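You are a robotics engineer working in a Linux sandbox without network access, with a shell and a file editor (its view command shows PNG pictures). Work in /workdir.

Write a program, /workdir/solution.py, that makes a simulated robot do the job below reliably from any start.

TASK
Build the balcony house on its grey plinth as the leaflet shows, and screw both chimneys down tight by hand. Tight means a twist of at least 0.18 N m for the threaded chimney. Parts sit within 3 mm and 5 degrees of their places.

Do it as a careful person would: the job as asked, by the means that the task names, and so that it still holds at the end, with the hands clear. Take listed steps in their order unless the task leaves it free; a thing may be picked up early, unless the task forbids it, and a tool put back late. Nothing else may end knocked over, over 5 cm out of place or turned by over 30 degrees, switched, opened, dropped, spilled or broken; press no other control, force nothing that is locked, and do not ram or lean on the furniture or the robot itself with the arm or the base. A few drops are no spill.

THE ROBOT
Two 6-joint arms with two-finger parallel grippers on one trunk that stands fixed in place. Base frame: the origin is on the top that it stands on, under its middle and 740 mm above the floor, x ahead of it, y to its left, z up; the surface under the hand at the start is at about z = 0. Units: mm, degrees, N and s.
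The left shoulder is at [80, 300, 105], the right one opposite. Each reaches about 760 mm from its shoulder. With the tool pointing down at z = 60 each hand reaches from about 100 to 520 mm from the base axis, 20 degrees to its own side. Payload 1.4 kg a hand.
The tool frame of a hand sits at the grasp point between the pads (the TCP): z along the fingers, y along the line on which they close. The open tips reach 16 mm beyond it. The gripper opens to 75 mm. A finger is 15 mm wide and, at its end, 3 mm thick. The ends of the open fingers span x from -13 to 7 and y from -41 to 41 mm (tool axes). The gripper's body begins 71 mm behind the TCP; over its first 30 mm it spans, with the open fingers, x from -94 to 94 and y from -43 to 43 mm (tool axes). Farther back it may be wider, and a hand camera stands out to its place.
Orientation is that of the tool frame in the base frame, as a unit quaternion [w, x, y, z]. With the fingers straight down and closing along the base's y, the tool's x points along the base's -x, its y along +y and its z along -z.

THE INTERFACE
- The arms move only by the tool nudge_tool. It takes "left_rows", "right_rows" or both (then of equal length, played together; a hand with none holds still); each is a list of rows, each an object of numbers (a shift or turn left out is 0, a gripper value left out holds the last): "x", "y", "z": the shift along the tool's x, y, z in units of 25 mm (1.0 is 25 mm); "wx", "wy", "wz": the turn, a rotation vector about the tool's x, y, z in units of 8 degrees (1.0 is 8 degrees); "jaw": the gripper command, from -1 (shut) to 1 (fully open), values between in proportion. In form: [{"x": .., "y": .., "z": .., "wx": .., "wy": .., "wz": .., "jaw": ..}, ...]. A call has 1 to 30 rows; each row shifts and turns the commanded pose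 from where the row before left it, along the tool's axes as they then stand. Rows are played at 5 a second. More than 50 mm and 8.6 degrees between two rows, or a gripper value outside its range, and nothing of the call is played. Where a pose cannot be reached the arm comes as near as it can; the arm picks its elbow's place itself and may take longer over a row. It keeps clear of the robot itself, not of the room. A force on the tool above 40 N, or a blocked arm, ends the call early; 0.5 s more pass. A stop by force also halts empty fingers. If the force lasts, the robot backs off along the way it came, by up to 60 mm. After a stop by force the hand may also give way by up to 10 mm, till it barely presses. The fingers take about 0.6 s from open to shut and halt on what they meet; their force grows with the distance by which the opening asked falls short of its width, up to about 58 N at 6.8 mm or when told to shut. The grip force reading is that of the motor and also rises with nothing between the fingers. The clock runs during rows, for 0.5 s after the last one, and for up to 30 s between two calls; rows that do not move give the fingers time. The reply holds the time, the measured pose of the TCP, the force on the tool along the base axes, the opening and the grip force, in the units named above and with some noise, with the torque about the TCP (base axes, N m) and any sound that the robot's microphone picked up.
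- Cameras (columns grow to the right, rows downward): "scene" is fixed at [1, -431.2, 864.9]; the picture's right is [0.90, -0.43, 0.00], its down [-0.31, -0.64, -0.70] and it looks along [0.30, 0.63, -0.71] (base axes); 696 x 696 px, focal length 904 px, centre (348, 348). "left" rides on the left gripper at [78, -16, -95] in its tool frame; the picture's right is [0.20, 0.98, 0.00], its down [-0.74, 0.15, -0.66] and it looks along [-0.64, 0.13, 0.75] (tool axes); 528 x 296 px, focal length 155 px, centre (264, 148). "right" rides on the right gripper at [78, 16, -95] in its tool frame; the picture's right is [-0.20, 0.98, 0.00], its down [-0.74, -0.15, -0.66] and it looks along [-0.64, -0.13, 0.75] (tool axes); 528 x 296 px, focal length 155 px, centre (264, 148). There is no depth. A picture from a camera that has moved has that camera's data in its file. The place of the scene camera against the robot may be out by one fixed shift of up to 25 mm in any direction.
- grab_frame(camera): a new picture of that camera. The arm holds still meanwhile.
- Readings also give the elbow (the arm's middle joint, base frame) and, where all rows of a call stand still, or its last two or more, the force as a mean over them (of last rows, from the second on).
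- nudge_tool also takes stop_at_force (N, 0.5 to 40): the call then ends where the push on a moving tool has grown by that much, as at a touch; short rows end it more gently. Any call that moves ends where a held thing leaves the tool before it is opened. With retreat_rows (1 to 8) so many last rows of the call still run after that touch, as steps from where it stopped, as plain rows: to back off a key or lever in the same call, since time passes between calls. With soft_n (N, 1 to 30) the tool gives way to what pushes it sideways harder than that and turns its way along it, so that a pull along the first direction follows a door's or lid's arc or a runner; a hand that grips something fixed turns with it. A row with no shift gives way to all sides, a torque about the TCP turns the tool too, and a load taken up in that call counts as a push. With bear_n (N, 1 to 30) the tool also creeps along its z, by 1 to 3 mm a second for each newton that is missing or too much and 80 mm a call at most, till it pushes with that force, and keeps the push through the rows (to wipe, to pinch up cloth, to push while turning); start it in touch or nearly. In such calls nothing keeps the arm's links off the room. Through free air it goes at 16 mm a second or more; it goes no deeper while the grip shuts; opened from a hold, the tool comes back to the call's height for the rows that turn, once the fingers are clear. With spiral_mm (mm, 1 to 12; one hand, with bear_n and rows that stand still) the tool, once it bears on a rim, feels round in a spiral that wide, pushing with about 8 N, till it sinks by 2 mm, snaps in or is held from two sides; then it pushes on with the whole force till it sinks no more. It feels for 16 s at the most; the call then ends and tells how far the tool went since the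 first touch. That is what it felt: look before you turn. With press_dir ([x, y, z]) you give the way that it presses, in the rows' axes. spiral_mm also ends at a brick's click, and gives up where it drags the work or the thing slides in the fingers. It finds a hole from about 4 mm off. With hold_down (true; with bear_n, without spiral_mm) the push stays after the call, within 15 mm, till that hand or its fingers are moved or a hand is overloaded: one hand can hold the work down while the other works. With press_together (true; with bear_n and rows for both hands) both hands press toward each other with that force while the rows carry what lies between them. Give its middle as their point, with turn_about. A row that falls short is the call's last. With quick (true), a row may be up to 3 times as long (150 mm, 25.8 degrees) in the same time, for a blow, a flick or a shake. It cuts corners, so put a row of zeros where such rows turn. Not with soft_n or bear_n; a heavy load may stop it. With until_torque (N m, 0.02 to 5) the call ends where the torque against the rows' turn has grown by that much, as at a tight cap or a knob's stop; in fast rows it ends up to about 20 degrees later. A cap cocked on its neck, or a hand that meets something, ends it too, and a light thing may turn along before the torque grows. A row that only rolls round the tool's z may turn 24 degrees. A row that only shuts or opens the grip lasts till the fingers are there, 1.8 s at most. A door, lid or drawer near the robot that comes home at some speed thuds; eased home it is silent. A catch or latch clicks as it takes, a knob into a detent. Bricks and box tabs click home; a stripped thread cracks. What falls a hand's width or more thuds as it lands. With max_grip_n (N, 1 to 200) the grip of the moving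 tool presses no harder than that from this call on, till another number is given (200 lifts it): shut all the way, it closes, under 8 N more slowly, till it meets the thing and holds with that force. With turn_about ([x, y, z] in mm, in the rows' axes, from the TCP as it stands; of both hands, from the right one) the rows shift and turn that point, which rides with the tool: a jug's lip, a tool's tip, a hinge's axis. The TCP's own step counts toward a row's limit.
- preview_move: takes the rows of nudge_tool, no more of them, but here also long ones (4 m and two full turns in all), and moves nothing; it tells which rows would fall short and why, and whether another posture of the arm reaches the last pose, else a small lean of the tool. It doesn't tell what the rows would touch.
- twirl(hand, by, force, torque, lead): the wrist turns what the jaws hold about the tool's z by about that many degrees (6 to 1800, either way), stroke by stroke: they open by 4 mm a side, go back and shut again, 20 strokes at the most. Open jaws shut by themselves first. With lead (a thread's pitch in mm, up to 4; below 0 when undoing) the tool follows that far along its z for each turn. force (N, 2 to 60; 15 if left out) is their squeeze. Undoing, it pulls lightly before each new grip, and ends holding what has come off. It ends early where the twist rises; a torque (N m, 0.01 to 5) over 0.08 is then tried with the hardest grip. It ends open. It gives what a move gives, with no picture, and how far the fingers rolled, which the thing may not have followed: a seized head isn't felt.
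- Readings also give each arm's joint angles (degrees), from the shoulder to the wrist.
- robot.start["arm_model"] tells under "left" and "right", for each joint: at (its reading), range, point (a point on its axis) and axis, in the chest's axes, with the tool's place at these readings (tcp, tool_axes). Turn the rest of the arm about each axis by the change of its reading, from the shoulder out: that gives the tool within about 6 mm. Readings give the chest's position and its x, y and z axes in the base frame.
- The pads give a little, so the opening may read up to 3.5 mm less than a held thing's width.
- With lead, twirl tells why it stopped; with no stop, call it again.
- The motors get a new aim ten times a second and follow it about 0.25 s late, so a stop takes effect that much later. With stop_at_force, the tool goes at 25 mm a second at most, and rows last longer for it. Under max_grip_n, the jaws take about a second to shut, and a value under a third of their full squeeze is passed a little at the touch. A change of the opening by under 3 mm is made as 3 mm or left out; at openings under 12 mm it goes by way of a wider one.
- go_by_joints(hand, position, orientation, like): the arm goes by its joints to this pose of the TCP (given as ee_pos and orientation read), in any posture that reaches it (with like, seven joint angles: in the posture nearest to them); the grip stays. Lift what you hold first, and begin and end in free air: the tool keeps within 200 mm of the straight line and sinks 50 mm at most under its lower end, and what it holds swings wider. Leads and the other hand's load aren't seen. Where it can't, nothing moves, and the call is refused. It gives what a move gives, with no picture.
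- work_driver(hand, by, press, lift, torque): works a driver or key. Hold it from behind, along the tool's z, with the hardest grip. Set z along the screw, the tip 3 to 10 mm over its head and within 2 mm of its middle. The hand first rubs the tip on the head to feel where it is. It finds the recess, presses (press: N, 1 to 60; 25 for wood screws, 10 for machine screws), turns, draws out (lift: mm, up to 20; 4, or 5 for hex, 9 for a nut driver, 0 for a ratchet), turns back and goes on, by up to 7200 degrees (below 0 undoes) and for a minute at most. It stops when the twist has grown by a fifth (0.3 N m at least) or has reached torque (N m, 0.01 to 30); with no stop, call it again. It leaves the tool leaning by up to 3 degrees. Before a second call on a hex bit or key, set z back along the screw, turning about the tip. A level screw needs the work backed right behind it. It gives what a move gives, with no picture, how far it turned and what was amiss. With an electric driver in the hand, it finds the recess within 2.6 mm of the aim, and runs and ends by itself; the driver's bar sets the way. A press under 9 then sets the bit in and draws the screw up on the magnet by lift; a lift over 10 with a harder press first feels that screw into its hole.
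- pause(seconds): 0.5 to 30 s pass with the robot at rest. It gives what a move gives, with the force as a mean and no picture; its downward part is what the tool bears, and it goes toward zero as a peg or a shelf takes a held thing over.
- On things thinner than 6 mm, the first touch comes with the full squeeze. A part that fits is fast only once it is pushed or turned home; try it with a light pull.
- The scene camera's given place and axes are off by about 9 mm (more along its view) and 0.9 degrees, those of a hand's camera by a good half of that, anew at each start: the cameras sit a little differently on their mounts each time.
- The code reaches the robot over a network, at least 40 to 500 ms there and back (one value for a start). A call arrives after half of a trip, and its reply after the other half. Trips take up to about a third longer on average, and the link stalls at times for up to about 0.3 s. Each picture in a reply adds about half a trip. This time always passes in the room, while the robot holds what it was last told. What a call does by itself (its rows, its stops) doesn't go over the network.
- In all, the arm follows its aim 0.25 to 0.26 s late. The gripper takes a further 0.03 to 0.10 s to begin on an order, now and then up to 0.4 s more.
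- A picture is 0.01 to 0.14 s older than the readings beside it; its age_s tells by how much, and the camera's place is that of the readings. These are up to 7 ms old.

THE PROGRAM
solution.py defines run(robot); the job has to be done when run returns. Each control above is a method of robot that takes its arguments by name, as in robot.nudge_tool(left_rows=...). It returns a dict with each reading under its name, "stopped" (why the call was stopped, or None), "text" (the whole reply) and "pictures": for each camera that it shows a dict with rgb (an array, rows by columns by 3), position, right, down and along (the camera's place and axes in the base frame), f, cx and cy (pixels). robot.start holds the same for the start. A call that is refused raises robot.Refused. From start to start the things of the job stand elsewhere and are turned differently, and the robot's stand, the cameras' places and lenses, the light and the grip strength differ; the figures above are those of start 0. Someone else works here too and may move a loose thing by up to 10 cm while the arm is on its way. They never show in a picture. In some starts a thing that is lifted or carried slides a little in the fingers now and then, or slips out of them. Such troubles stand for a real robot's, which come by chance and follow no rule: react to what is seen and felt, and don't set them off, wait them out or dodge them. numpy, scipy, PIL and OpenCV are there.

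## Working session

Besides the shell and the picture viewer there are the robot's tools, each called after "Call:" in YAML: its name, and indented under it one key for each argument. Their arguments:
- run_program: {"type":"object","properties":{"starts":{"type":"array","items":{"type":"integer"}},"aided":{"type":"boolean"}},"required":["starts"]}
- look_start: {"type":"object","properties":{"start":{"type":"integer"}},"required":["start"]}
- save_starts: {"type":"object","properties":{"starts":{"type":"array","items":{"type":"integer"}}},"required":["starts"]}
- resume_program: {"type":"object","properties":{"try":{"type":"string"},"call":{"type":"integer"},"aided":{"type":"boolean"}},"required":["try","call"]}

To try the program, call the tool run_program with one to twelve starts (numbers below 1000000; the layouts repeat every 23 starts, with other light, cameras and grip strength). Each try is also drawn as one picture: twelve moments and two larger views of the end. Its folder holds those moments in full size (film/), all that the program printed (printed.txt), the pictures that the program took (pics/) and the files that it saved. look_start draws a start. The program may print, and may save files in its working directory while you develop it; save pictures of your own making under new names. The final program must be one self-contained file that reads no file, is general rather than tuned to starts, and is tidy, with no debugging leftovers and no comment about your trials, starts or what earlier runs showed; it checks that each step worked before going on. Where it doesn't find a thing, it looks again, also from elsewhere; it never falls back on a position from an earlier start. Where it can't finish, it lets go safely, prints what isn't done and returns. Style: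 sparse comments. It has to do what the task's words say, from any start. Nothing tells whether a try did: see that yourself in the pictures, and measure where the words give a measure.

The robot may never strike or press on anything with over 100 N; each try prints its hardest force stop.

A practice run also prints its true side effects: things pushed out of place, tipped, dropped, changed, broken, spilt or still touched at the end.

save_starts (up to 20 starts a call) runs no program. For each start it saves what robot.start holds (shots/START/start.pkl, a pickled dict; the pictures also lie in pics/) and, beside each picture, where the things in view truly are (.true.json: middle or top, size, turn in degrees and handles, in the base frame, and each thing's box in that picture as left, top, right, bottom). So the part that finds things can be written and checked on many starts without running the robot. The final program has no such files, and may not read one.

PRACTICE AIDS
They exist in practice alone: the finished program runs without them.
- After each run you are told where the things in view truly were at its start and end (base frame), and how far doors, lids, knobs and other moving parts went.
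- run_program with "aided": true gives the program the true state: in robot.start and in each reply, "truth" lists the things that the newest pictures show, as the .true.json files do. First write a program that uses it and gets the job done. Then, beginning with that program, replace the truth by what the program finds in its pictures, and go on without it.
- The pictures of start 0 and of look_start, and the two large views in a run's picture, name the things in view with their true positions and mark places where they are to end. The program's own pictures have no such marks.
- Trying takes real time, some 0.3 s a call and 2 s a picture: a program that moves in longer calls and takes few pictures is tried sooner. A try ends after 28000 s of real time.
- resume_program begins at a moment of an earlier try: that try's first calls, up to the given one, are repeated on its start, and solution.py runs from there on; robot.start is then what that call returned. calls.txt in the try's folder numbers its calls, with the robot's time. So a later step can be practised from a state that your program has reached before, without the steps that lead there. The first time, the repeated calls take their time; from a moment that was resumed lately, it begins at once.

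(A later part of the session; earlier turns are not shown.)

```bash
cd /workdir && cat src/job.py | head -520
```

```text
from watch import *

# ---------------------------------------------------------------- handling parts

OVER_ENTRY = 24.0
GRIP_SPREAD = (1.2, 0.4, 1.2, 0.6, 1.5, 0.6)
SLIDE_SPREAD = (6, 0.3, 6, 0.5, 10, 0.5)


class Handler(Watch):
    def __init__(self, robot):
        super().__init__(robot)
        self.leg, self.shove_next = None, False

    def lose(self, part, why):
        self.forget(part)
        raise Setback(f"the {part.name} {why}")

    def refind(self, part, views):
        """Refines where a loose part lies."""
        before, tries = part.T, []
        for widely in (False, True)[:1 + (len(views) == 1)]:
            part.T = before
            if widely:
                part.loosen(9, 7)
                Matcher(views[0], part.shape.paint[0]).search([part], part, part.spread, self.parts)
            part.ground(2.5, 2.5)
            outlines = align(views, [part], [part] + [view.node for view in views], self.parts, FINE)
            merit = rate(part, [o for o in outlines if o.view is views[-1]], views[-1:], self.parts, 0.5)
            tries.append(((0.3 if merit is None else merit) - 0.04 * widely, part.T))
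        merit, part.T = max(tries, key=lambda t: t[0])
        log("refind", part.name, twist(inv(before) @ part.T), np.array([t[0] for t in tries]), getattr(part, "dbg", 0))  # DEV
        snap("refind" + part.name, views, outlines) if len(views) > 1 or merit < 0.4 else 0  # DEV
        if merit < 0.3 or one_hole_along(part, views, self.parts):
            part.T = before
            self.lose(part, "is not where it was")

    def grip(self, arm, part, take, opening, width):
        """Comes down on a part, looking at it on the way, and shuts the jaws."""
        self.travel(self.use(arm), arm.joints(backed(part.world @ take, TABLE_RISE)), opening)
        planned, views = part.world @ take, [self.look(arm)]
        self.refind(part, views)
        over = min(apply(part.world, part.shape.corners)[:, 2].max() - apply(planned, PAD * UP)[2] + 17, 50)
        if apart(planned, part.world @ take)[0] < 7:
            arm.settle(backed(part.world @ take, over), 2.0)
            views.append(self.look(arm))
            self.refind(part, views)
        tool, within = part.world @ take, min((opening - width) / 6, 1.5)
        if self.take_stock([views[-1], self.scene()]) or len(views) == 1 or apart(planned, tool)[0] > 7:
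            raise Setback("a part has been moved")
        if norm((arm.tool - backed(tool, over))[:2, 3]) > 1.3 * within:
            arm.settle(backed(tool, over), within)
        try:
            arm.settle(tool, 1.0, 12)
        except Setback:
            self.lose(part, "could not be reached")
        log("at grasp", twist(inv(tool) @ arm.tool), (arm.tool - tool)[:3, 3])  # DEV
        arm.jaws(0)
        log("shut", arm.width, width, (arm.tool - tool)[:3, 3])  # DEV
        if not -4.5 < arm.width - width < 3.5:
            arm.jaws(opening)
            self.lose(part, "is not in the fingers as it should be")

    def pick(self, leg):
        arm, part, self.leg = leg.arm, leg.part, leg
        self.grip(arm, part, leg.take, leg.opening, leg.width)
        off = apply(inv(arm.tool) @ part.world @ leg.take, PAD * UP) * (1, 0, 1)
        part.T, part.parent = shift(-PAD * UP) @ inv(leg.grasp), Node(shift(off), arm.node, GRIP_SPREAD)
        arm.load(part)
        arm.line(raised(arm.tool, CARRY_HEIGHT + 2), 10)
        self.measure_hold(arm)

    def slipped(self, arm):
        return arm.held and arm.width < self.leg.width - 5

    def check_grip(self, arm):
        if self.slipped(arm):
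            raise Setback(f"the {arm.held.name} slipped out of the fingers")

    def measure_hold(self, arm, at_house=False):
        """Refines where the held part sits in the fingers, and where the house stands; tells whether it is seen there."""
        self.check_grip(arm)
        part, hold, views = arm.held, arm.held.parent, [self.look(arm)]
        if at_house:
            views.append(self.scene())
            self.refind_house(views)
        before, tries = hold.T, []
        for widen in (0, 0.5, 1, 2):
            hold.T = before
            if widen:
                Matcher(views[0], part.shape.paint[0]).search([part], hold, widen * np.array(SLIDE_SPREAD), self.parts)
            hold.put(hold.T, GRIP_SPREAD)
            outlines = align(views[:1], [part], [hold], self.parts, FINE)
            share, amount = agreement(outlines)
            by_chance = 2.5 / max(amount, 5)
            merit = (share - 0.06 * widen - by_chance) * (share > 0.5) if widen else share
            tries.append((merit * amount ** 0.3, hold.T, hold.prior, share + by_chance))
            log("hold try", widen, share, amount, twist(inv(before) @ hold.T), level=2)  # DEV
            if share > 0.72 - 0.1 * widen - 0.6 * by_chance:
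                break
        hold.T, hold.prior, share = max(tries, key=lambda t: t[0])[1:]
        if at_house:
            self.plinth.ground(1.0, 0.6)
            outlines = align(views, [part, *self.house()], [hold, self.plinth, views[1].node], self.parts, FINE[1:])
        log("hold", part.name, twist(shift(-PAD * UP) @ hold.T), np.array([t[0] for t in tries]), [np.round(agreement(outlines, part, v), 2) for v in views])  # DEV
        snap("hold" + part.name, views, outlines)  # DEV
        return share > 0.35

    def let_go(self, arm, rise):
        part = arm.held
        part.T, part.parent, part.base = part.world, None, 0.0
        arm.jaws(opening_for(self.leg.width))
        arm.load(None)
        arm.line(backed(arm.tool, rise), 16)

    def tool_for(self, arm, pose):
        return pose @ inv(arm.held.world) @ arm.tool

    def haul(self, arm, tool):
        arm.follow(self.low_route(arm, tool))
        self.check_grip(arm)

    def check_room(self, arm, tool, planned, rise):
        """Makes sure that a tool pose still works when it is no longer the planned one."""
        distance, angle = apart(tool, planned)
        if distance > 40 or angle > 25 or max(distance, angle) > 6 and self.strain(
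                arm, backed(tool, 2), opening_for(arm.width), self.obstacles(arm), rise) == np.inf:
            raise Setback(f"the {arm.held.name} has slid in the fingers, or its place has moved")

    def lower(self, arm, tool, height, step):
        """Goes down to a height over a tool pose; tells how far short of it the hand stays."""
        arm.line(raised(tool, height), step, touching=True)
        log("lower", height, (arm.tool - raised(tool, height))[:3, 3], rotvec((arm.tool @ inv(tool))[:3, :3]), arm.force)  # DEV
        self.check_grip(arm)
        return arm.tool[2, 3] - tool[2, 3] - height

    def set_down(self, arm, place, rest):
        part, planned = arm.held, self.tool_for(arm, place)
        self.haul(arm, backed(planned, CARRY_HEIGHT))
        self.measure_hold(arm)
        tool = self.tool_for(arm, place)
        self.check_room(arm, tool, planned, TABLE_RISE)
        arm.settle(raised(tool, 8), 2.0)
        if self.lower(arm, tool, -2.5 * (bottom(part.name, place) < 1), 5) > 7:
            self.reserved = hulls(part.name, place) + self.reserved
            raise Setback(f"something is under the {part.name}")
        arm.ease()
        self.let_go(arm, TABLE_RISE)
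        part.T = rest
        self.refind(part, [self.look(arm)])

    def put_aside(self, arm):
        """Sets the held part down wherever that can be done as it sits in the fingers."""
        part = arm.held
        if not self.measure_hold(arm) and norm((part.middle - self.plinth.middle)[:2]) < 70:
            self.let_go(arm, 40)
            self.lose(part, "sits in the fingers in no known way")
        for height, spare in itertools.product((0, 4, 10, 20), (False, True)):
            places, rested, cost = self.free_places(part, 400, spare)
            places = raised(places, height)
            cost += self.strain(arm, self.tool_for(arm, places), opening_for(arm.width), self.obstacles(arm), TABLE_RISE)
            if (cost < np.inf).any():
                return self.set_down(arm, places[cost.argmin()], rested[cost.argmin()])
        raise Setback(f"found no place to put the {part.name} down")

    def work_loose(self, part):
        """Has a part that can't be gripped looked for anew, or, every other time, pushed into the open."""
        self.shove_next = not self.shove_next
        if not self.shove_next:
            arm, tool, slide = self.plan_shove(part)
            log("SHOVE", part.name, part.middle, slide, arm.hand, tool[:3, 3], tool[:3, 2])  # DEV
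            self.travel(self.use(arm), arm.joints(backed(tool, TABLE_RISE)), 0)
            arm.settle(raised(tool, 20), 1.5)
            arm.settle(tool, 1.0, 10)
            arm.line(shift(slide) @ tool, 4, touching=True)
            arm.line(backed(shift(slide - 4 * unit(slide)) @ tool, TABLE_RISE))
            part.T = shift(slide) @ part.T
        self.lose(part, "lay where it could not be gripped")


# ---------------------------------------------------------------- the job

FEEL_OFFSETS = [(0, 0), (0, 0), (1.3, 0), (-1.3, 0), (0, 1.3), (0, -1.3), (1.8, 1.8), (-1.8, -1.8), (1.8, -1.8), (-1.8, 1.8)]
SEAT_PLAY = 2.2
# The balusters can lean so far in their holes, and take the handrail along.
RAIL_LEAN, RAIL_PLAY = 6.0, 1.9
THREAD_START = 4.5
STROKE = 90.0
SNUG, TIGHT = 0.12, 0.31
MOST_SETBACKS = 12


class Job(Handler):
    def __init__(self, robot):
        super().__init__(robot)
        self.drag, self.fitted, self.tight, self.amiss = None, {}, set(), set()
        self.turned = collections.Counter()

    def fit(self, leg, step):
        """Brings the held part over its guide, feels it in and lowers it to its seat."""
        arm, part = leg.arm, leg.part
        planned = self.seat(step) @ leg.twin @ leg.grasp

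        def seated():
            tool = self.tool_for(arm, self.seat(step) @ leg.twin)
            release = max(step.release + planned[2, 3] - tool[2, 3], step.release) if step.release else 0
            self.check_room(arm, raised(tool, release), raised(planned, step.release), step.entry - release + 10)
            return tool, release or -2.5

        self.haul(arm, raised(seated()[0], step.entry + OVER_ENTRY))
        self.measure_hold(arm, True)
        inside = max(step.entry - 10, -2.5)
        for offset in FEEL_OFFSETS:
            arm.settle(raised(seated()[0], step.entry + 7), 1.5, 8)
            self.measure_hold(arm, True)
            tool, end = seated()
            tool = shift(self.plinth.world[:3, :2] @ offset) @ tool
            arm.settle(raised(tool, step.entry + 4), 0.5, 8)
            self.dev_relative(part, step)  # DEV
            if self.lower(arm, tool, inside, 4) < (8.3 if step.name == "chimney" else 5):
                break
            arm.line(raised(tool, step.entry + 10), 8)
        else:
            raise Setback(f"the {part.name} would not go in")
        for height in np.linspace(inside, end, math.ceil(abs(inside - end) / 45) + 1)[1:]:
            if self.lower(arm, tool, height, 9) > 14:
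                break
        arm.ease()
        self.dev_relative(part, step)  # DEV

    def seat(self, step):
        return self.named(step.host)[0].world @ shift(step.seat)

    def gauge(self, arm, step, heights):
        """Tells how high over its seat a fitted part stands; None if it is not on its guide."""
        part, level = self.fitted[step].part, (inv(self.plinth.world) @ self.seat(step))[2, 3]
        seated = raised(part.T, level - part.T[2, 3])
        for again in range(3):
            part.T, tries = seated, []
            views = self.views_of(part.middle, 2, 260) if again else [self.look(arm)]
            views.append(self.scene())
            self.refind_house(views, part)
            for height, lean in [(0, k * RAIL_LEAN) for k in BOTH if step.name == "handrail"] + [(h, 0) for h in heights]:
                guess = turned_about(seated[:3, 3] - 34 * UP, np.array([lean, 0, 0])) @ raised(seated, height)
                part.put(guess, (0.5, 0.5, 3, 0.6, 0.6, 6 if step.name == "chimney" else 0.5))
                outlines = align(views, [part], [part], self.parts, FINE[1:])
                merit = rate(part, outlines, views, self.parts) or 0
                tries.append((merit * agreement(outlines)[1] ** 0.3, merit, part.T))
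                if height > 4 + step.release and max(t[1] for t in tries) > 0.62:
                    break
            _, merit, part.T = max(tries, key=lambda t: t[0])
            high = part.T[2, 3] - level
            log("gauge", part.name, twist(inv(seated) @ part.T), merit, [(round(t[1], 2), round(t[2][2, 3] - level, 1)) for t in tries[:4]], getattr(part, "dbg", 0))  # DEV
            snap("gauge" + part.name, views, [Outline(v, part, self.parts) for v in views])  # DEV
            self.dev_relative(part, step)  # DEV
            if one_hole_along(part, views, self.parts):
                continue
            if merit > 0.35 if again else merit > 0.45 and high < rest_height(step) + SEAT_PLAY:
                return high
        return None

    def confirm(self, step):
        """Sees that a part has gone home; helps it down if it hasn't, and rights a handrail that leans."""
        leg = self.fitted[step]
        arm, part = leg.arm, leg.part
        for last in (False, False, False, True):
            high = self.gauge(arm, step, np.arange(0, step.entry + 2, 3.5))
            if high is None:
                del self.fitted[step]
                self.lose(part, "is not in its place")
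            high -= rest_height(step)
            aside = abs((inv(self.seat(step)) @ part.world)[1, 3]) * (step.name == "handrail")
            if high < SEAT_PLAY and aside < RAIL_PLAY:
                part.T = raised(part.T, -high)
                return self.amiss.discard(step)
            if aside >= RAIL_PLAY:
                part.T = raised(inv(self.plinth.world) @ self.seat(step) @ leg.twin, max(high, 0))
            on_top = part.shape.high[0, 2] - apply(leg.grasp, PAD * UP)[2] + 8
            tool = raised(part.world @ leg.grasp, on_top if step.release else 0)
            opening = 0 if step.release else opening_for(leg.width + 1.5 * aside)
            if last or self.strain(arm, tool, opening, self.things([part]), 45) == np.inf:
                return self.amiss.add(step)
            self.travel(self.use(arm), arm.joints(raised(tool, 45)), opening)
            arm.settle(tool, 0.8, 8)
            arm.jaws(0)
            if high >= SEAT_PLAY:
                self.lower(arm, tool, -high - 6, 4)
                arm.ease()
            arm.jaws(opening)
            arm.line(raised(arm.tool, 50))

    def screw(self, step):
        """Gives a chimney some strokes, and small steps once it grows snug, till it is tight."""
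        arm, part = self.use(self.builder()), self.fitted[step].part
        width = PINCHES["chimney"][0][2]
        opening, outward = opening_for(width), heading(part.middle - arm.foot)

        def tools(yaw, height=0.0):
            return shift(part.middle + (7 + height) * UP) @ rz(yaw) @ ry(180 - lean) @ shift(-PAD * UP)

        def swing(a, b, height, **options):
            arc = np.linspace(a, b, math.ceil(abs(b - a) / 7.6 + 0.01) + 1)[1:]
            return arm.play(arm.joints(tools(arc, height)), touching=height < 0, **options)

        ways = []
        for lean, start in itertools.product(TURNING_LEAN + np.array([0, -7, 7, 14]), outward + np.arange(15, 76, 15)):
            arc = tools(start - np.linspace(0, STROKE, 7))
            ways.append((self.strain(arm, arc, opening, self.things([part]), 35).max(), lean, start))
        cost, lean, start = min(ways, key=lambda way: way[0])
        if cost == np.inf:
            raise Setback("there is no room to turn the chimney")
        yaw = start - (start - heading(part.world[:, 0])) % 45
        self.travel(arm, arm.joints(tools(yaw, 35)), opening)
        arm.settle(tools(yaw, 20), 2.0)
        twists = []
        for stroke in range(6):
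            if stroke:
                swing(yaw, start, 0)
                yaw = start
            if norm((arm.tool - tools(yaw))[:3, 3] * (1, 1, 0.4)) > 1.6:
                arm.settle(tools(yaw), 1.2, 12)
            arm.jaws(0)
            if abs(arm.width - width) > 5.5:
                raise Setback("the chimney is not between the fingers")
            first = heading(arm.tool[:, 2])
            if not twists or twists[-1] < SNUG:
                swing(yaw, start - STROKE, -2, until_torque=SNUG)
                twists.append(arm.torque[2])
                yaw += wrap(heading(arm.tool[:, 2]) - yaw)
            while yaw > start - STROKE + 3 and not is_tight(twists):
                swing(yaw, yaw - 7.5, -2)
                twists.append(arm.torque[2])
                yaw -= 7.5
            if twists[-1] > SNUG:
                arm.ease()
            angle = wrap(first - heading(arm.tool[:, 2]))
            part.T = raised(part.T @ rz(-angle), -angle / 360)
            self.turned[step] += angle
            log("stroke", self.turned[step], arm.width, np.array(twists[-8:]), (arm.tool - tools(yaw))[:3, 3])  # DEV
            arm.jaws(opening)
            if is_tight(twists):
                break
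        arm.line(raised(arm.tool, 35))
        high = self.gauge(arm, step, (0, 2.2, THREAD_START))
        if high is None:
            del self.fitted[step], self.turned[step]
            self.lose(part, "has come off its rod")
        if is_tight(twists):
            if high > 3 and self.turned[step] < 900:
                raise Setback("the chimney binds before it is down")
            self.tight.add(step)
        elif self.turned[step] > 3000:
            raise Setback("the chimney does not come tight")

    def slide_plinth(self):
        drag, plinth = self.drag, self.plinth
        arm, opening = drag.arm, opening_for(drag.width)
        self.grip(arm, plinth, drag.grasp, opening, drag.width)
        grasp = inv(plinth.world) @ arm.tool
        tools = drag.path @ grasp
        arm.play(arm.joints(np.concatenate([straight(a, b, 4)[1:] for a, b in zip(tools, tools[1:])])), touching=True)
        arm.ease()
        plinth.T, self.drag, self.reserved = arm.tool @ inv(grasp), None, self.reserved[-2:]
        log("dragged", twist(inv(drag.path[-1]) @ plinth.T), arm.width)  # DEV
        arm.jaws(opening)
        arm.line(raised(arm.tool, TABLE_RISE))
        self.refind_house([self.look(arm), self.scene()])

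    def prepare_site(self):
        if self.drag is None:
            self.drag = self.plan_drag(self.plinth)
            self.reserved = [hulls("plinth", T)[0] for T in self.drag.path] + [
                capsule(np.eye(4), self.drag.path[-1][:3, 3], self.drag.arm.foot, 45)]
            log("drag planned", apart(self.drag.path[0], self.drag.path[-1]))  # DEV
        in_way = [p for p in self.loose() if not p.racked and sweep_gaps(self.drag.path[None, 1:], p)[0] < 6]
        if in_way:
            self.carry(self.next_leg(in_way[0]))
        else:
            self.slide_plinth()

    def carry(self, leg, step=None):
        log("LEG", leg.part.name, leg.arm.hand, "final" if leg.final else leg.place[:2, 3], "pinch", apply(leg.grasp, PAD * UP), "lean", np.degrees(np.arccos(-leg.grasp[2, 2])), self.dbg)  # DEV
        self.pick(leg)
        if not leg.final:
            place = leg.place @ leg.twin
            self.check_room(leg.arm, self.tool_for(leg.arm, place), place @ leg.grasp, TABLE_RISE)
            return self.set_down(leg.arm, place, leg.rest @ leg.twin)
        try:
            self.fit(leg, step)
        except Setback:
            if not self.slipped(leg.arm) or norm((leg.part.world - self.seat(step))[:2, 3]) > 25:
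                raise
        self.let_go(leg.arm, min(step.entry + OVER_ENTRY, 60))
        self.adopt(leg, step)

    def adopt(self, leg, step):
        part, seat, self.fitted[step] = leg.part, self.seat(step), leg
        twin = rz(heading((inv(seat) @ part.T)[:, 0])) if step.name == "chimney" else leg.twin
        part.T, part.parent = inv(self.plinth.world) @ seat @ twin, self.plinth
        self.confirm(step)

    def undone(self):
        return [step for step in STEPS if step not in (self.tight if step.name == "chimney" else self.fitted)]

    def advance(self, step):
        if not self.surveyed:
            return self.survey()
        if step in self.fitted:
            return self.screw(step)
        parts = [part for part in self.loose() if part.name == step.name]
        if not parts:
            raise Setback(f"the {step.name} is not to be found")
        if not self.fitted and not self.handy(self.plinth, 7):
            return self.prepare_site()
        seat = self.seat(step)
        part = min(parts, key=lambda p: norm(p.middle - seat[:3, 3]) - 1000 * bool(self.leg and p is self.leg.part))
        level = raised(part.world, seat[2, 3] - part.world[2, 3])
        distance, angle = apart(level, seat @ twins(step.name))
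        if self.leg and self.leg.final and self.leg.part.name == step.name and self.setbacks < 4 and (
                distance[0] < 3 and angle.min() < (23 if step.name == "chimney" else 10)):
            return self.adopt(self.leg._replace(part=part), step)
        self.carry(self.next_leg(part, raised(seat, step.release), step.entry - step.release + OVER_ENTRY), step)

    def clear_hands(self):
        for arm in self.arms:
            if arm.held:
                arm.jaws(0)
            if self.slipped(arm):
                self.forget(arm.held)
                arm.load(None)
            cramped = self.clearance(arm, arm.q[None], arm.width, self.obstacles(arm), self.unknown_height)[0] < 8
            if cramped and not arm.held:
                arm.jaws(opening_for(arm.width) if arm.squeeze > 5 else arm.width)
                arm.line(backed(arm.tool, np.clip(self.unknown_height + 30 - arm.tool[2, 3], 50, 130)), 14)
            if arm.held:
                arm.line(raised(arm.tool, 20), 10)
                self.put_aside(arm)

    def recover(self, step):
        """Frees the hands after a setback, and finds the house and the parts again."""
        self.drag = None
        self.clear_hands()
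        if not self.surveyed:
            return
        fell = self.just_lost
        if not fell:
            self.refind_house(self.views_of(self.plinth.middle, 2, 300) + [self.scene()])
        self.search({step.name} - {part.name for part in self.loose()} if step not in self.fitted else ())
        rail, balusters = ([s for s in self.fitted if s.name == name] for name in ("handrail", "baluster"))
        for easily_upset in (rail or balusters) * fell:
            self.confirm(easily_upset)

    def build(self):
        shaken, left = False, len(STEPS)
        for _ in range(200):
            checkpoint(self)  # DEV
            if len(self.undone()) < left:
                self.setbacks, left = 0, len(self.undone())
            if not left or self.setbacks > MOST_SETBACKS:
                break
            try:
                if shaken:
                    self.recover(self.undone()[0])
                shaken = False
                try:
                    self.advance(self.undone()[0])
                except Stuck as stuck:
                    self.work_loose(stuck.part)
            except Exception as why:
                print("Setback:", why)
                log(traceback.format_exc()) if not isinstance(why, Setback) else 0  # DEV
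                log("SETBACK", why); versus_truth(self)  # DEV
                self.setbacks, shaken = self.setbacks + 1, True

    def look_over(self):
        """Sees from the front that the fitted parts are still in their places."""
        arm = self.use(self.builder())
        postures, ways = self.lookouts(arm, apply(self.plinth.world, (0, -50, 110)), 330)
        self.travel(arm, postures[(ways @ self.plinth.world[:3, 1]).argmin()], FULLY_OPEN)
        views = [self.look(arm), self.scene()]
        self.refind_house(views)
        outlines = align(views, self.house(), [view.node for view in views], self.parts, FINE[2:])
        for step, leg in self.fitted.items():
            merit = rate(leg.part, outlines, views, self.parts, 0.5)
            log("look over", step.name, merit, getattr(leg.part, "dbg", 0), level=2)  # DEV
            if merit is not None and merit < 0.12:
                self.amiss.add(step)
        snap("over", views, outlines)  # DEV

    def finish(self):
        checks = [] if self.undone() else [self.look_over]
        for action in [self.clear_hands] * 2 + checks + [functools.partial(self.park, arm) for arm in self.arms]:
                action()
        left = [f"{step.name} not quite home" for step in self.amiss] + [
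            f"{step.name} not {'tight' if step in self.fitted else 'fitted'}" for step in self.undone()]
        print("Not done: " + ", ".join(left) if left else "The house is built and both chimneys are tight.")
    def dev_relative(self, part, step): relative_truth(self, part, step)  # DEV


def rest_height(step):
    return THREAD_START if step.name == "chimney" else 0.0


def is_tight(twists):
    """Tight by two readings in a row, or by a lasting lower one when the house turns along."""
    return sum(twists[-2:]) > 2 * TIGHT or len(twists) > 4 and min(twists[-5:]) > 0.22


def run(robot):
    cv2.setNumThreads(1)
    job = Job(robot)
    job.build()
    job.finish()
```

```bash
cd /workdir && cat src/arm.py src/watch.py
```

```text
from find import *

# ---------------------------------------------------------------- the arms

# True less read: joint zeros, sag per N m, the camera's mount, the foot's place, joint 1's play.
ERROR_MEAN = np.r_[np.zeros(6), 0, 0.04, 0.05, 0.3, 0.85, 0, np.zeros(6), 0, 0, 0, 0, -1, 0, 0.15]
ERROR_SPREAD = np.r_[1, 1, 1, 2.5, 2.5, 2.5, 0.01, 0.03, 0.07, 0.12, 0.3, 0.01,
                     4, 4, 4, 0.6, 0.6, 0.6, 10, 4, 4, 0.4, 0.5, 0.1, 0.04]
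FRICTION_BAND = np.array([0.24, 0.48, 0.58, 0.42, 0.38, 0.42])
FULLY_OPEN = 75.0
REST_FOLDED, REST_STRETCHED = 290.0, 380.0


class Setback(Exception):
    """A step did not work out; the job goes on from what is seen next."""


class Arm:
    """One arm. Its poses are true ones, converted to and from readings by an error model."""

    def __init__(self, robot, hand):
        self.robot, self.hand, self.foot, self.rest_reach = robot, hand, foot(hand), REST_FOLDED
        self.error, self.node = ERROR_MEAN.copy(), Node(np.eye(4))
        self.expected, self.certainty = ERROR_MEAN.copy(), np.diag(ERROR_SPREAD ** -2)
        self.swing, self.q, self.held, self.other, self.balks = 0.0, None, None, None, []
        self.note(robot.start)
        self.aim, self.sag, self.doubt = self.q, np.zeros(6), np.ones(6)
        self.given_mount = inv(fk(hand, self.q)) @ camera_pose(robot.start["pictures"][hand])

    def model(self, q, swing=0.0, error=None):
        e = self.error if error is None else error
        q = q + e[:6] + e[6:12] * gravity_moments(self.hand, q)
        q[..., 0] -= e[24] * swing
        return self.stand(e) @ np.array(frames(self.hand, q))

    def stand(self, error):
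        return shift(self.foot) @ untwist(error[18:24]) @ shift(-self.foot)

    def mount(self, error=None):
        return self.given_mount @ untwist((self.error if error is None else error)[12:18])

    def joints(self, T):
        q = ik(self.hand, inv(self.stand(self.error)) @ T) - self.error[:6]
        q[..., 0] += self.error[24] * self.swing
        return q - self.error[6:12] * gravity_moments(self.hand, q)

    @property
    def tool(self):
        return self.node.T

    def bodies(self):
        links = self.model(self.q)
        return [Node(links[k], shape=shape) for k, shape in LIMB_SHAPES.items()] + [
            Node(self.tool, shape=hand_shape(round(self.width), 2.5))]

    def note_pose(self, reading):
        q = ik(self.hand, reading)
        if self.q is not None:
            self.swing = float(np.clip(self.swing + (q[0] - self.q[0]) / 0.15, -1, 1))
        self.q = q
        self.node.T = self.model(q, self.swing)[-1]

    def note(self, reply):
        self.width = float(reply[self.hand + "_gripper_width"])
        self.squeeze = float(reply[self.hand + "_grip_force"])
        self.torque = np.array(reply[self.hand + "_wrist_torque"])
        reading = shift(reply[self.hand + "_ee_pos"])
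        reading[:3, :3] = Rotation.from_quat(np.roll(reply[self.hand + "_orientation"], -1)).as_matrix()
        self.note_pose(reading)
        self.reply, self.force = reply, np.array(reply[self.hand + "_force"])  # DEV

    def send(self, rows, **options):
        """Plays rows; tells whether they were cut short. A stop ends both arms' aims where they stand."""
        for k in range(0, len(rows), 30):
            reply = self.robot.nudge_tool(**{self.hand + "_rows": rows[k:k + 30]}, **options)
            self.note(reply)
            record(self, len(rows))  # DEV
            if reply["stopped"]:
                self.other.note(reply)
                self.other.aim = self.other.q
            if reply["stopped"] or "out of reach" in reply["text"]:
                self.aim = self.q
                if self.held and "left the tool" in str(reply["stopped"]):
                    raise Setback(f"the {self.held.name} slipped out of the fingers")
                return True
        return False

    def play(self, path, opening=None, touching=False, slack=2.0, **options):
        """Runs through joint readings, aiming beyond them by what friction and weight hold back."""
        path = np.r_[[self.q], np.clip(path, LOW + 1, HIGH - 1.2)]
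        lead = (self.aim - self.q - self.sag).clip(-slack * FRICTION_BAND, slack * FRICTION_BAND)
        aims, run = [fk(self.hand, self.aim)], np.zeros(6)
        for before, q in zip(path, path[1:]):
            way, run = np.sign(q - before), (run + q - before).clip(-0.8, 0.8)
            share = abs(q - before) / np.where(way * lead < FRICTION_BAND, 0.25, 1.5)
            lead = lead + (way * FRICTION_BAND - lead) * np.minimum(share, 1)
            self.aim = q + self.sag + lead
            aim = fk(self.hand, self.aim)
            distance, angle = apart(aims[-1], aim)
            aims += list(straight(aims[-1], aim, 45)[1:]) if distance > 48 or angle > 8.4 else [aim]
        steps = twist(inv(np.array(aims[:-1])) @ np.array(aims[1:])) / (25, 25, 25, 8, 8, 8)
        rows = [dict(zip(("x", "y", "z", "wx", "wy", "wz"), step)) for step in steps.tolist()]
        if opening is not None:
            rows[0]["jaw"] = self.jaw_value(opening)
        self.wanted = path[-1]  # DEV
        stopped = self.send(rows, **options)
        lag = path[-1] - self.q
        if not stopped and not touching and abs(lag).max() < 2:
            gain = (abs(run) > 0.7) * self.doubt / (self.doubt + 1)
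            self.sag, self.doubt = (self.sag + gain * lag).clip(-1.5, 1.5), self.doubt * (1 - gain) + 0.03
        return stopped

    def balk(self, goal):
        self.balks.append(goal)
        raise Setback(f"the {self.hand} arm was held up")

    def follow(self, path, opening=None):
        if self.play(path, opening) or abs(self.q - path[-1]).max() > 6:
            self.balk(path[-1])
        distance, angle = apart(*fk(self.hand, np.array([self.q, path[-1]])))
        if not self.held and (distance > 13 or angle > 2.8):
            log("aim reset", distance, angle)  # DEV
            self.aim = self.aim + self.q - path[-1]

    @staticmethod
    def jaw_value(opening):
        return float(np.clip(2 * opening / FULLY_OPEN - 1, -1, 1))

    def jaws(self, opening):
        self.send([{"jaw": self.jaw_value(opening)}])

    def load(self, part):
        self.held, self.sag, self.doubt = part, np.zeros(6), np.array([0.1, 1, 1, 1, 0.5, 0.2]) * (1 if part else 0.3)

    def ease(self):
        self.play([self.q], slack=0)

    def line(self, T, step=20.0, **options):
        return self.play(self.joints(straight(self.tool, T, step)[1:]), **options)

    def settle(self, T, within=0.7, step=20.0):
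        """Goes straight to a pose and works off what friction and load leave over."""
        goal, beyond = T, np.zeros(3)
        for again in range(6):
            stopped = self.line(shift(beyond) @ goal, step)
            miss = (T - self.tool)[:3, 3]
            miss[2] -= miss[2].clip(-1.5, 1.5)
            askew = apart(self.tool, T)[1] > 0.6 + within / 2
            if stopped or norm(miss) > 14 or norm(miss * (1, 1, 0.7)) < within and not askew:
                break
            goal = T if askew else shift(miss) @ self.tool
            beyond = (beyond + 0.6 * miss * (abs(miss) > 2.5) * bool(again)).clip(-4, (4, 4, 8))
        if stopped or norm(miss) > 5:
            self.balk(self.joints(T))
from plan import *

# ---------------------------------------------------------------- looking and calibrating

HAND_VIEW_SPREAD = (0.3, 0.3, 0.3, 0.07, 0.07, 0.07)
SCENE_VIEW_SPREAD = (1.0, 1.0, 1.0, 0.03, 0.03, 0.03)
FINE = (4.0, 2.5, 1.5, 1.2)
Shot = collections.namedtuple("Shot", "view arm q swing")


def fit_mount(arm, views):
    """Finds a hand camera's place from the open fingers in the mean of its pictures."""
    picture = dict(arm.robot.start["pictures"][arm.hand], rgb=np.mean([v.rgb for v in views], 0))
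    fingers = Node(shift(500 * UP), shape=hand_shape(FULLY_OPEN, 0))
    camera = Node(fingers.T @ arm.given_mount, spread=ERROR_SPREAD[12:18])
    palm = Node(fingers.T, shape=Shape([box(ROBOT, -120, 12, -80, 80, -135, -57)]))
    view = View(picture, camera, [palm])
    Matcher(view).search([fingers], camera, camera.spread)
    outlines = align([view], [fingers], [camera], reaches=(3.0, 2.0, 1.5, 1.2))
    log("mount", arm.hand, twist(inv(camera.prior) @ camera.T), agreement(outlines))  # DEV
    if agreement(outlines)[0] > 0.5:
        arm.error[12:18] = arm.expected[12:18] = twist(inv(camera.prior) @ camera.T)
        arm.certainty[12:18, 12:18] = normal_equations(outlines, [camera], 1.5)[0]


class Watch(Room):
    """Keeps the room's model true by looking."""

    def __init__(self, robot):
        super().__init__(robot)
        self.scene_node = Node(camera_pose(robot.start["pictures"]["scene"]), spread=(14, 14, 14, 0.6, 0.6, 0.6))
        self.greys, self.hints, self.just_lost, self.surveyed = {}, [], False, False

    def scene(self):
        picture = self.robot.grab_frame(camera="scene")["pictures"]["scene"]
        node = Node(self.scene_node.T, spread=SCENE_VIEW_SPREAD)
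        bodies = [MAST_BODY] + [body for arm in self.arms for body in arm.bodies()]
        return View(picture, node, bodies, self.greys.get("scene"))

    def look(self, arm):
        for _ in range(3):
            before = arm.tool
            picture = self.robot.grab_frame(camera=arm.hand)["pictures"][arm.hand]
            arm.note_pose(camera_pose(picture) @ inv(arm.given_mount))
            if apart(before, arm.tool)[0] < 0.6:
                break
            log("still moving", apart(before, arm.tool), level=2)  # DEV
        node = Node(arm.tool @ arm.mount(), spread=HAND_VIEW_SPREAD)
        own = arm.bodies()
        bodies = [MAST_BODY, *arm.other.bodies(), *own[:3], Node(inv(arm.mount()), node, shape=own[-1].shape)]
        return View(picture, node, bodies, self.greys.get(arm.hand))

    def lookouts(self, arm, point, farthest):
        """Free postures from which a hand's camera sees a point, and the ways from the point to the camera."""
        q = RANDOM.uniform((-100, -30, 35, -10, 25, -112), (85, 50, 135, 84, 155, 112), (5000, 6))
        tools = arm.model(q)[-1]
        x, y, z = apply_all(inv(tools @ arm.mount()), point[None])[:, 0].T
        hand = apply_all(tools, hand_shape(FULLY_OPEN, 0).corners[::3])
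        good = (abs(x) < 0.8 * z) & (abs(y + 0.35 * z) < 0.4 * z) & (abs(hand[..., :2] - (270, 0)) < (230, 760)).all((1, 2))
        q, out = q[good], (tools[good] @ arm.mount())[:, :3, 3] - point
        free = self.clearance(arm, q, FULLY_OPEN, self.obstacles(arm), self.unknown_height) > AMPLE - 0.1
        q, out = q[free], out[free]
        hidden = cast(point, unit(out), [p for p in self.parts if norm(p.middle - point) > 1])[0] < norm(out)
        distance = norm(out) + 150 * hidden
        best = np.argsort(distance)[:max(6, (distance < farthest).sum())]
        return q[best], unit(out[best])

    def tour(self, arm, points, farthest):
        """Looks at each point from a posture and a side unlike the others."""
        chosen, shots = [np.r_[arm.q, 0 * UP]], []
        for point in points:
            ways = np.hstack(self.lookouts(self.use(arm), point, farthest))
            if len(ways):
                unlike = norm((ways[:, None] - chosen) * (1, 1, 1, 1, 1, 0.5, 100, 100, 100)).min(1)
                chosen.append(ways[unlike.argmax()])
        chosen = [way[:6] for way in chosen[1:]]
        while chosen:
            self.travel(arm, chosen.pop(abs(np.array(chosen) - arm.q).max(1).argmin()), FULLY_OPEN)
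            shots.append(Shot(self.look(arm), arm, arm.q, arm.swing))
        return shots

    def views_of(self, point, count, farthest):
        arm = min(self.arms, key=lambda arm: norm(arm.foot - point))
        return [shot.view for shot in self.tour(arm, [point] * count, farthest)]

    def calibrate(self, shots, scenes, reaches=(2.0, 1.2)):
        """Fits the arms' errors, the cameras and the parts to all the pictures together."""
        def predicted(shot, error):
            return shot.arm.model(shot.q, shot.swing, error)[-1] @ shot.arm.mount(error)

        def solve(H, g):
            n, m = len(g), len(ERROR_MEAN)
            H, g = np.pad(H, (0, 2 * m)), np.pad(g, (0, 2 * m))
            own = {arm: slice(n + k * m, n + k * m + m) for k, arm in enumerate(self.arms)}
            for arm, e in own.items():
                H[e, e], g[e] = arm.certainty, arm.certainty @ (arm.error - arm.expected)
            for k, (shot, J) in enumerate(zip(shots, slopes)):
                node, v, e = shot.view.node, slice(6 * k, 6 * k + 6), own[shot.arm]
                H[e, v] = -J / node.spread ** 2
                H[v, e] = H[e, v].T
                H[e, e] -= H[e, v] @ J.T
                g[e] += H[e, v] @ twist(inv(node.prior) @ node.T)
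            step = np.linalg.solve(H, g)
            for arm, e in own.items():
                arm.error = arm.error - step[e]
            for shot in shots:
                shot.view.node.prior = predicted(shot, shot.arm.error)
            return step[:n]

        slopes, nudges = [], 0.01 * np.eye(len(ERROR_MEAN))
        for shot in shots:
            prior = shot.view.node.prior = predicted(shot, shot.arm.error)
            slopes.append(100 * twist(inv(prior) @ np.array([predicted(shot, shot.arm.error + d) for d in nudges])))
        parts = [part for part in self.parts if part.name != "leaflet"]
        for part in parts:
            part.ground(30, 20)
        outlines = align([shot.view for shot in shots] + scenes, parts,
                         [shot.view.node for shot in shots] + [self.scene_node] + parts, self.parts, reaches, solve)
        for arm in self.arms:
            arm.node.T = arm.model(arm.q, arm.swing)[-1]
        return outlines

    def place_shot(self, shot, spread):
        """Finds where a picture was taken from; tells whether the known parts fit it."""
        node = shot.view.node
        parts = [part for part in self.parts if part.name != "leaflet"]
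        node.put(shot.arm.model(shot.q, shot.swing)[-1] @ shot.arm.mount(), 3 * np.array(spread))
        Matcher(shot.view).search(parts, node, spread, self.parts, count=int(300 * spread[0]))
        share, amount = agreement(align([shot.view], parts, [node], self.parts))
        log("shot", shot.arm.hand, spread[0], twist(inv(node.prior) @ node.T), round(share, 2), round(amount), level=2)  # DEV
        node.spread = np.array(HAND_VIEW_SPREAD)
        return share > 0.52 and amount > 50

    def place_shots(self, shots, scenes):
        placed = []
        for shot in shots * 2:
            if all(shot is not other for other in placed):
                before = sum(other.arm is shot.arm for other in placed)
                mm, degrees = (13, 2.7) if before < 2 else (6, 1.5) if before < 5 else (3, 0.6)
                if self.place_shot(shot, (mm,) * 3 + (degrees,) * 3):
                    placed.append(shot)
                    if before in (1, 4):
                        self.calibrate(placed, scenes, (1.5,))
        self.calibrate(placed, scenes)
        return placed

    def first_sight(self, views):
        """Finds what the scene camera shows, and from that how it hangs over the table."""
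        grey = self.greys["scene"] = commonest_grey(np.concatenate([view.table_colours() for view in views]))
        for view in views:
            view.node, view.grey = self.scene_node, grey
        for name in STOCK:
            before = len(self.parts)
            hunt([name], views, self.parts, slack=6 if before < 2 else 3 if before < 4 else 2)
            if before < len(self.parts) < 9:
                self.calibrate([], views)
        log("first sight", len(self.parts), self.missing())  # DEV
        if len(self.parts) < 3:
            raise Setback("the kit is not in sight")

    def first_tour(self, arm):
        middles = np.array([part.middle for part in self.parts if part.name != "leaflet"])
        near = np.resize(middles[np.argsort(norm(middles - arm.foot))], (8, 3))
        shots = self.tour(arm, (near + near.mean(0)) / 2, 430)
        views = [shot.view for shot in shots]
        fit_mount(arm, views)
        grey = self.greys[arm.hand] = commonest_grey(np.concatenate([view.table_colours() for view in views]))
        for view in views:
            view.grey, view.robot_bodies[-1].T = grey, inv(arm.mount())
        return shots

    def forget(self, part):
        self.parts.remove(part)
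        self.hints = [part.middle * (1, 1, 0) + 25 * UP] + self.hints[:3]
        self.just_lost = True

    def refind_house(self, views, without=None):
        """Refines where the house stands, searching ever wider if it has been moved."""
        plinth, before, tries = self.plinth, self.plinth.T, []
        bodies = [part for part in self.house() if part is not without]
        for slide, view in [(0, None), *itertools.product((6, 20, 45, 60), views[-3:])]:
            plinth.T, views[-1].node.T = before, views[-1].node.prior
            if slide:
                Matcher(view).search(bodies, plinth, (slide, slide, 0, 0, 0, slide / 3), self.parts, (5.0, 2.4, 1.6))
            plinth.ground(2, 1.5)
            outlines = align(views, bodies, [plinth, views[-1].node], self.parts, FINE)
            tries.append((agreement(outlines)[0], plinth.T))
            doubtful = any(share < 0.68 and amount > 60 for share, amount in (agreement(outlines, None, v) for v in views))
            if max(t[0] for t in tries) > 0.6 and (len(tries) > len(views) or not doubtful):
                break
        share, plinth.T = max(tries, key=lambda t: t[0])
        log("house", twist(inv(before) @ plinth.T), np.array([t[0] for t in tries]), [np.round(agreement(outlines, None, v), 2) for v in views])  # DEV
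        if share < 0.4:
            plinth.T = before
            raise Setback("the house is not to be seen in its place")

    def take_stock(self, views):
        """Forgets the loose parts whose places these pictures show empty; tells whether there were any."""
        gone = []
        for part in self.loose():
            near = [view for view in best_views(views, part.middle, 2, 12)
                    if norm(part.middle - view.eye) < min(0.09 * part.shape.radius, 2.8) * view.f]
            copy, others = Part(part.name, part.T), [p for p in self.parts if p is not part]
            copy.loosen(3, 3)
            merit = rate(copy, align(near, [copy], [copy], others, (3.0, 1.5)), near, others)
            log("stock", part.name, part.middle, merit, copy.dbg, [v.f for v in near]) if merit is not None and merit < 0.35 else 0  # DEV
            if merit is not None and merit < 0.15:
                gone.append(part)
        for part in gone:
            self.forget(part)
        return bool(gone)

    def track_down(self, name, point, views, duds):
        """Takes a closer look at what may be a missing part; tells whether there was anything to look at."""
        merit, part = locate(name, point, views, self.parts, duds)
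        log("sighted", name, merit, part.middle, part.world[2, :3])  # DEV
        if merit < 0.22:
            return False
        self.parts += [part] * (merit > 0.5)
        try:
            views += self.views_of(part.middle, 4, 150 + part.shape.radius)
        finally:
            self.parts = [p for p in self.parts if p is not part]
        merit, part = locate(name, part.middle, best_views(views, part.middle, 7), self.parts, duds, part)
        if merit > least_merit(name):
            self.parts.append(at_rest(merit, part, best_views(views, part.middle, 7), self.parts))
            part = self.parts[-1]  # DEV
        else:
            duds.append(part.middle)
        log("located", name, merit, part.middle, part.world[2, :3], part.base, getattr(part, "dbg", 0))  # DEV
        snap("located" + name, views[-4:], [Outline(v, part, self.parts) for v in views[-4:]]); keep_views(self, views)  # DEV
        return True

    def search(self, needed=STOCK):
        """Looks for missing parts where they were last, then all over the table for needed or bulky ones."""
        middle = np.mean(self.hints or [part.middle for part in self.parts], 0)
        grid = sorted(lattice((170, 430), np.arange(-600, 601, 300), [25]).reshape(-1, 3), key=lambda p: norm(p - middle))
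        duds, keen = collections.defaultdict(list), 2 * len(self.hints) * self.just_lost
        for k, point in enumerate(self.hints * 2 + grid):
            if not any(k < keen or name in needed or SHAPES[name].radius > 40 for name in set(self.missing()) - set(FIXTURES)):
                break
            views = self.views_of(point, 5, 360)
            for arm in self.arms:
                self.park(arm)
            views.append(self.scene())
            if k < keen:
                with contextlib.suppress(Setback):
                    self.refind_house(views)
                self.take_stock(views)
            else:
                hunt(self.missing(), views, self.parts)
            for name in (name for name in self.missing() if name in TOPPLED):
                for _ in range(lacking(name, self.parts) + 1):
                    if not lacking(name, self.parts) or not self.track_down(name, point, views, duds[name]):
                        break
            log("searched", point, self.missing())  # DEV
        self.just_lost = False
        if set(self.missing()) <= set(FIXTURES):
            self.hints = []

    def keep_out_of_sight(self, arm):
        """Lets a parked arm rest farther out if it hides the site from the scene camera."""
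        eye = self.scene_node.T[:3, 3]
        sight = self.plinth.middle + RANDOM.uniform(-100, 100, (200, 3)) - eye
        if (cast(eye, unit(sight), arm.bodies())[0] < norm(sight)).mean() > 0.1:
            arm.rest_reach = REST_STRETCHED
        log("rest", arm.hand, arm.rest_reach)  # DEV

    def survey(self):
        """Gets the arms clear, finds the kit, and learns the errors of arms and cameras."""
        self.parts, self.strip, scenes = [], None, [self.scene()]
        for arm in (arm for arm in self.arms if arm.tool[2, 3] < self.unknown_height):
            arm.line(raised(arm.tool, max(0, 165 - arm.tool[2, 3])), 30, opening=FULLY_OPEN)
            outward = SIDE[arm.hand] * heading(arm.tool[:3, 3] - arm.foot)
            arm.play(np.linspace(arm.q, rest_joints(arm, outward), 9)[1:])
        for arm in self.arms:
            self.park(arm)
        scenes.append(self.scene())
        self.first_sight(scenes)
        middle = np.mean([part.middle for part in self.parts], 0)
        order = sorted(self.arms, key=lambda arm: norm(arm.foot - middle))
        shots = self.place_shots([shot for arm in order for shot in self.first_tour(arm)], scenes)
        views = scenes[1:] + [shot.view for shot in shots]
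        self.dev_shots = shots, scenes  # DEV
        review(self.parts, views)
        log("reviewed", len(shots), len(self.parts), self.missing())  # DEV
        hunt(self.missing(), views, self.parts)
        log("hunted", self.missing())  # DEV
        self.search()
        if not self.named("plinth") or not self.named("leaflet"):
            raise Setback("the plinth or the leaflet is not in sight")
        corners = np.concatenate([apply(p.world, p.shape.corners) for p in self.loose() + [self.plinth]])
        self.strip = np.array([(40, corners[:, 1].min()), (455, corners[:, 1].max())])
        for arm in order[::-1]:
            big = sorted((p.middle for p in self.parts if 60 < p.shape.radius < 200), key=lambda p: norm(p - arm.foot))
            shots += [shot for shot in self.tour(arm, big[:6 if arm is order[0] else 3], 230)
                      if self.place_shot(shot, (2, 2, 2, 0.4, 0.4, 0.4))]
        outlines = self.calibrate(shots, scenes, (2.0, 1.4, 1.2))
        log("calibrated", len(shots), agreement(outlines), self.missing(), "rms", np.sqrt(np.mean([twist(inv(s.view.node.prior) @ s.view.node.T) ** 2 for s in shots], 0)))  # DEV
        for arm in self.arms: log(arm.hand, arm.error, level=2)  # DEV
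        if agreement(outlines)[0] < 0.5:
            raise Setback("the pictures do not agree with one another")
        self.keep_out_of_sight(order[1])
        self.surveyed = True
```

```bash
cd /workdir && cat ends.py front.py; head -c 1500 e022.txt; cat build.py; ls runs | tail -15
```

```text
import sys,numpy as np
exec(open('fin.py').read().splitlines()[1])
K={'g':'gro','f':'flo','u':'upp','r':'roo','d':'doo','s':'shu','b':'bal','h':'han','c':'chi'}
for line in open(sys.argv[1]):
    name,*items=[x.strip() for x in line.split(';')]
    x,y,a=map(float,items[0].split()); out=[]
    best=None
    for da in (0,):
        t=np.radians(a+da); R=np.array([[np.cos(t),np.sin(t),0],[-np.sin(t),np.cos(t),0],[0,0,1]]); out=[]
        for it in items[1:]:
            k,*v=it.split(); v=np.array(v,float); e=np.linalg.norm(R@(v[:3]-(x,y,0))-want[K[k]],axis=1)
            ang=0 if len(v)<4 else abs((v[3]-a+90)%180-90) if k in 'rhds' else abs((v[3]-a+180)%360-180)
            out.append((round(e.min(),1),K[k],ang,e.argmin()))
    print(name,len({(o[1],o[3]) for o in out}),'of 14 in view; worst %.1f mm (%s); worst turn %.0f'%(max(out)[0],max(out)[1],max(o[2] for o in out)))
import sys,glob,json,cv2,numpy as np
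run=sys.argv[1]; tiles=[]
for line in open(f'e{run}.txt'):
    name,pl=line.split(';')[:2]
    if sys.argv[2:] and name not in sys.argv[2:]: continue
    x,y,a=map(float,pl.split()); t=np.radians(a); front=np.array([np.sin(t),-np.cos(t),0]); c=np.array([x,y,115.])+10*front
    fs=sorted(glob.glob(f'runs/{run}_start{name}/pics/*.json'),key=lambda s:int(s.split('/')[-1].split('_')[0])); best=[]
    N=int(fs[-1].split('/')[-1].split('_')[0])
    for f in fs:
        n=int(f.split('/')[-1].split('_')[0])
        if n<N-330: continue
        j=json.load(open(f)); d=c-j['position']; z=d@j['along']
        if z<50: continue
        u,v=j['cx']+j['f']*(d@j['right'])/z,j['cy']+j['f']*(d@j['down'])/z
        if not(20<u<2*j['cx']-20 and 20<v<2*j['cy']-20): continue
        best.append((-(d@front)/np.linalg.norm(d)*(0.2 if 'scene' in f else 1)+n/3000,f,u,v,j['f']/z,n,N))
    _,f,u,v,s,n,N=max(best); im=cv2.imread(f[:-4]+'png'); r=125*s
    M=np.array([[200/r,0,200-200/r*u],[0,200/r,200-200/r*v]]); T=cv2.warpAffine(im,M,(400,400),flags=cv2.INTER_CUBIC)
    cv2.putText(T,f'{name}: {n}/{N}',(5,20),0,0.6,(0,255,0),2); tiles.append(T)
while len(tiles)%4: tiles.append(0*tiles[0])
cv2.imwrite('v/front.jpg',np.vstack([np.hstack(tiles[k:k+4]) for k in range(0,len(tiles),4)]))
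60;388 197 -58;g 411 212 55 -58;f 392 200 99 -58;u 411 212 133 -58;r 413 212 187 -58;d 399 203 57 -58;s 382 229 133 -58;s 414 178 133 -58;b 390 135 118;b 371 164 118;b 351 195 118;b 332 225 118;h 361 180 135 -57;c 436 174 220;c 388 250 220
61;399 -183 -127;g 421 -199 55 -127;f 404 -187 99 -127;u 421 -199 133 -127;r 421 -200 187 -127;d 409 -190 57 -127;s 427 -165 133 -127;s 391 -213 133 -127;b 341 -207 118;b 386 -150 118;b 363 -179 118;b 407 -122 118;h 374 -164 135 -128;c 449 -164 220;c 394 -236 220
62;420 -186 -18;g 429 -160 55 -18;f 422 -180 99 -19;u 428 -159 133 -18;r 428 -160 187 162;b 359 -199 118;h 411 -216 135 162;c 386 -145 220;c 472 -174 220
63;375 110 -79;f 381 112 99 -79;u 403 115 133 -78;r 403 116 187 101;b 354 51 118;b 333 157 118;b 340 122 118;b 348 87 118;h 344 104 135 102;c 412 72 220;c 394 160 220
64;355 83 -72;g 380 92 55 -72;f 360 84 99 -73;u 381 92 133 -73;r 381 92 187 -73;d 366 88 57 -73;s 359 116 133 -73;s 376 59 133 -73;b 308 125 118;b 329 56 118;b 318 90 118;b 340 22 118;h 324 73 135 -73;c 368 135 220;c 395 49 220
65;415 -195 -126;g 437 -212 55 -125;f 419 -198 99 -126;u 437 -211 133 -126;r 436 -212 187 -126;d 425 -203 57 -125;s 441 -178 133 -126;s 407 -226 133 -126;b 357 -220 118;b 419 -132 118;b 377 -191 118;b 398 -162 118;h 387 -176 135 -126;c 464 -175 220;c 411 -248 220
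66;422 310 -139;g 440 289 55 -138;f 426 305 99 -139;u 440 289 133 -139;r 440 289 187 41;s 454 320 133 -139;b 361 299 118;h 401 334 135 41;c 475 318 220;c 406 259 220
67;396 197 -164;gimport sys,re
def build(mods,extra='',dev=True):
    out=[]
    for m in mods:
        s=open(f'/workdir/src/{m}.py').read()
        s=re.sub(r'^from \w+ import \*\n+','',s,flags=re.M)
        if not dev: s=''.join(l for l in s.splitlines(True) if not l.rstrip().endswith('# DEV'))
        out.append(s.rstrip()+'\n')
    head="import os\nos.environ['OPENBLAS_NUM_THREADS']='1'\n" if dev else ''
    open('/workdir/solution.py','w').write(head+'\n\n'.join(out)+extra)
ALL='kin solid parts see find arm plan watch job'.split()
if __name__=='__main__':
    a=sys.argv[1:]
    if a and a[0]=='final': build(ALL,dev=False)
    else: build(ALL[:ALL.index(a[0])+1],''.join('\n\n'+open(f).read() for f in a[1:]))
022_start69
022_start70
022_start71
023_start61
023_start62
023_start72
023_start73
023_start74
023_start75
023_start76
023_start77
023_start78
023_start79
023_start80
023_start81
```

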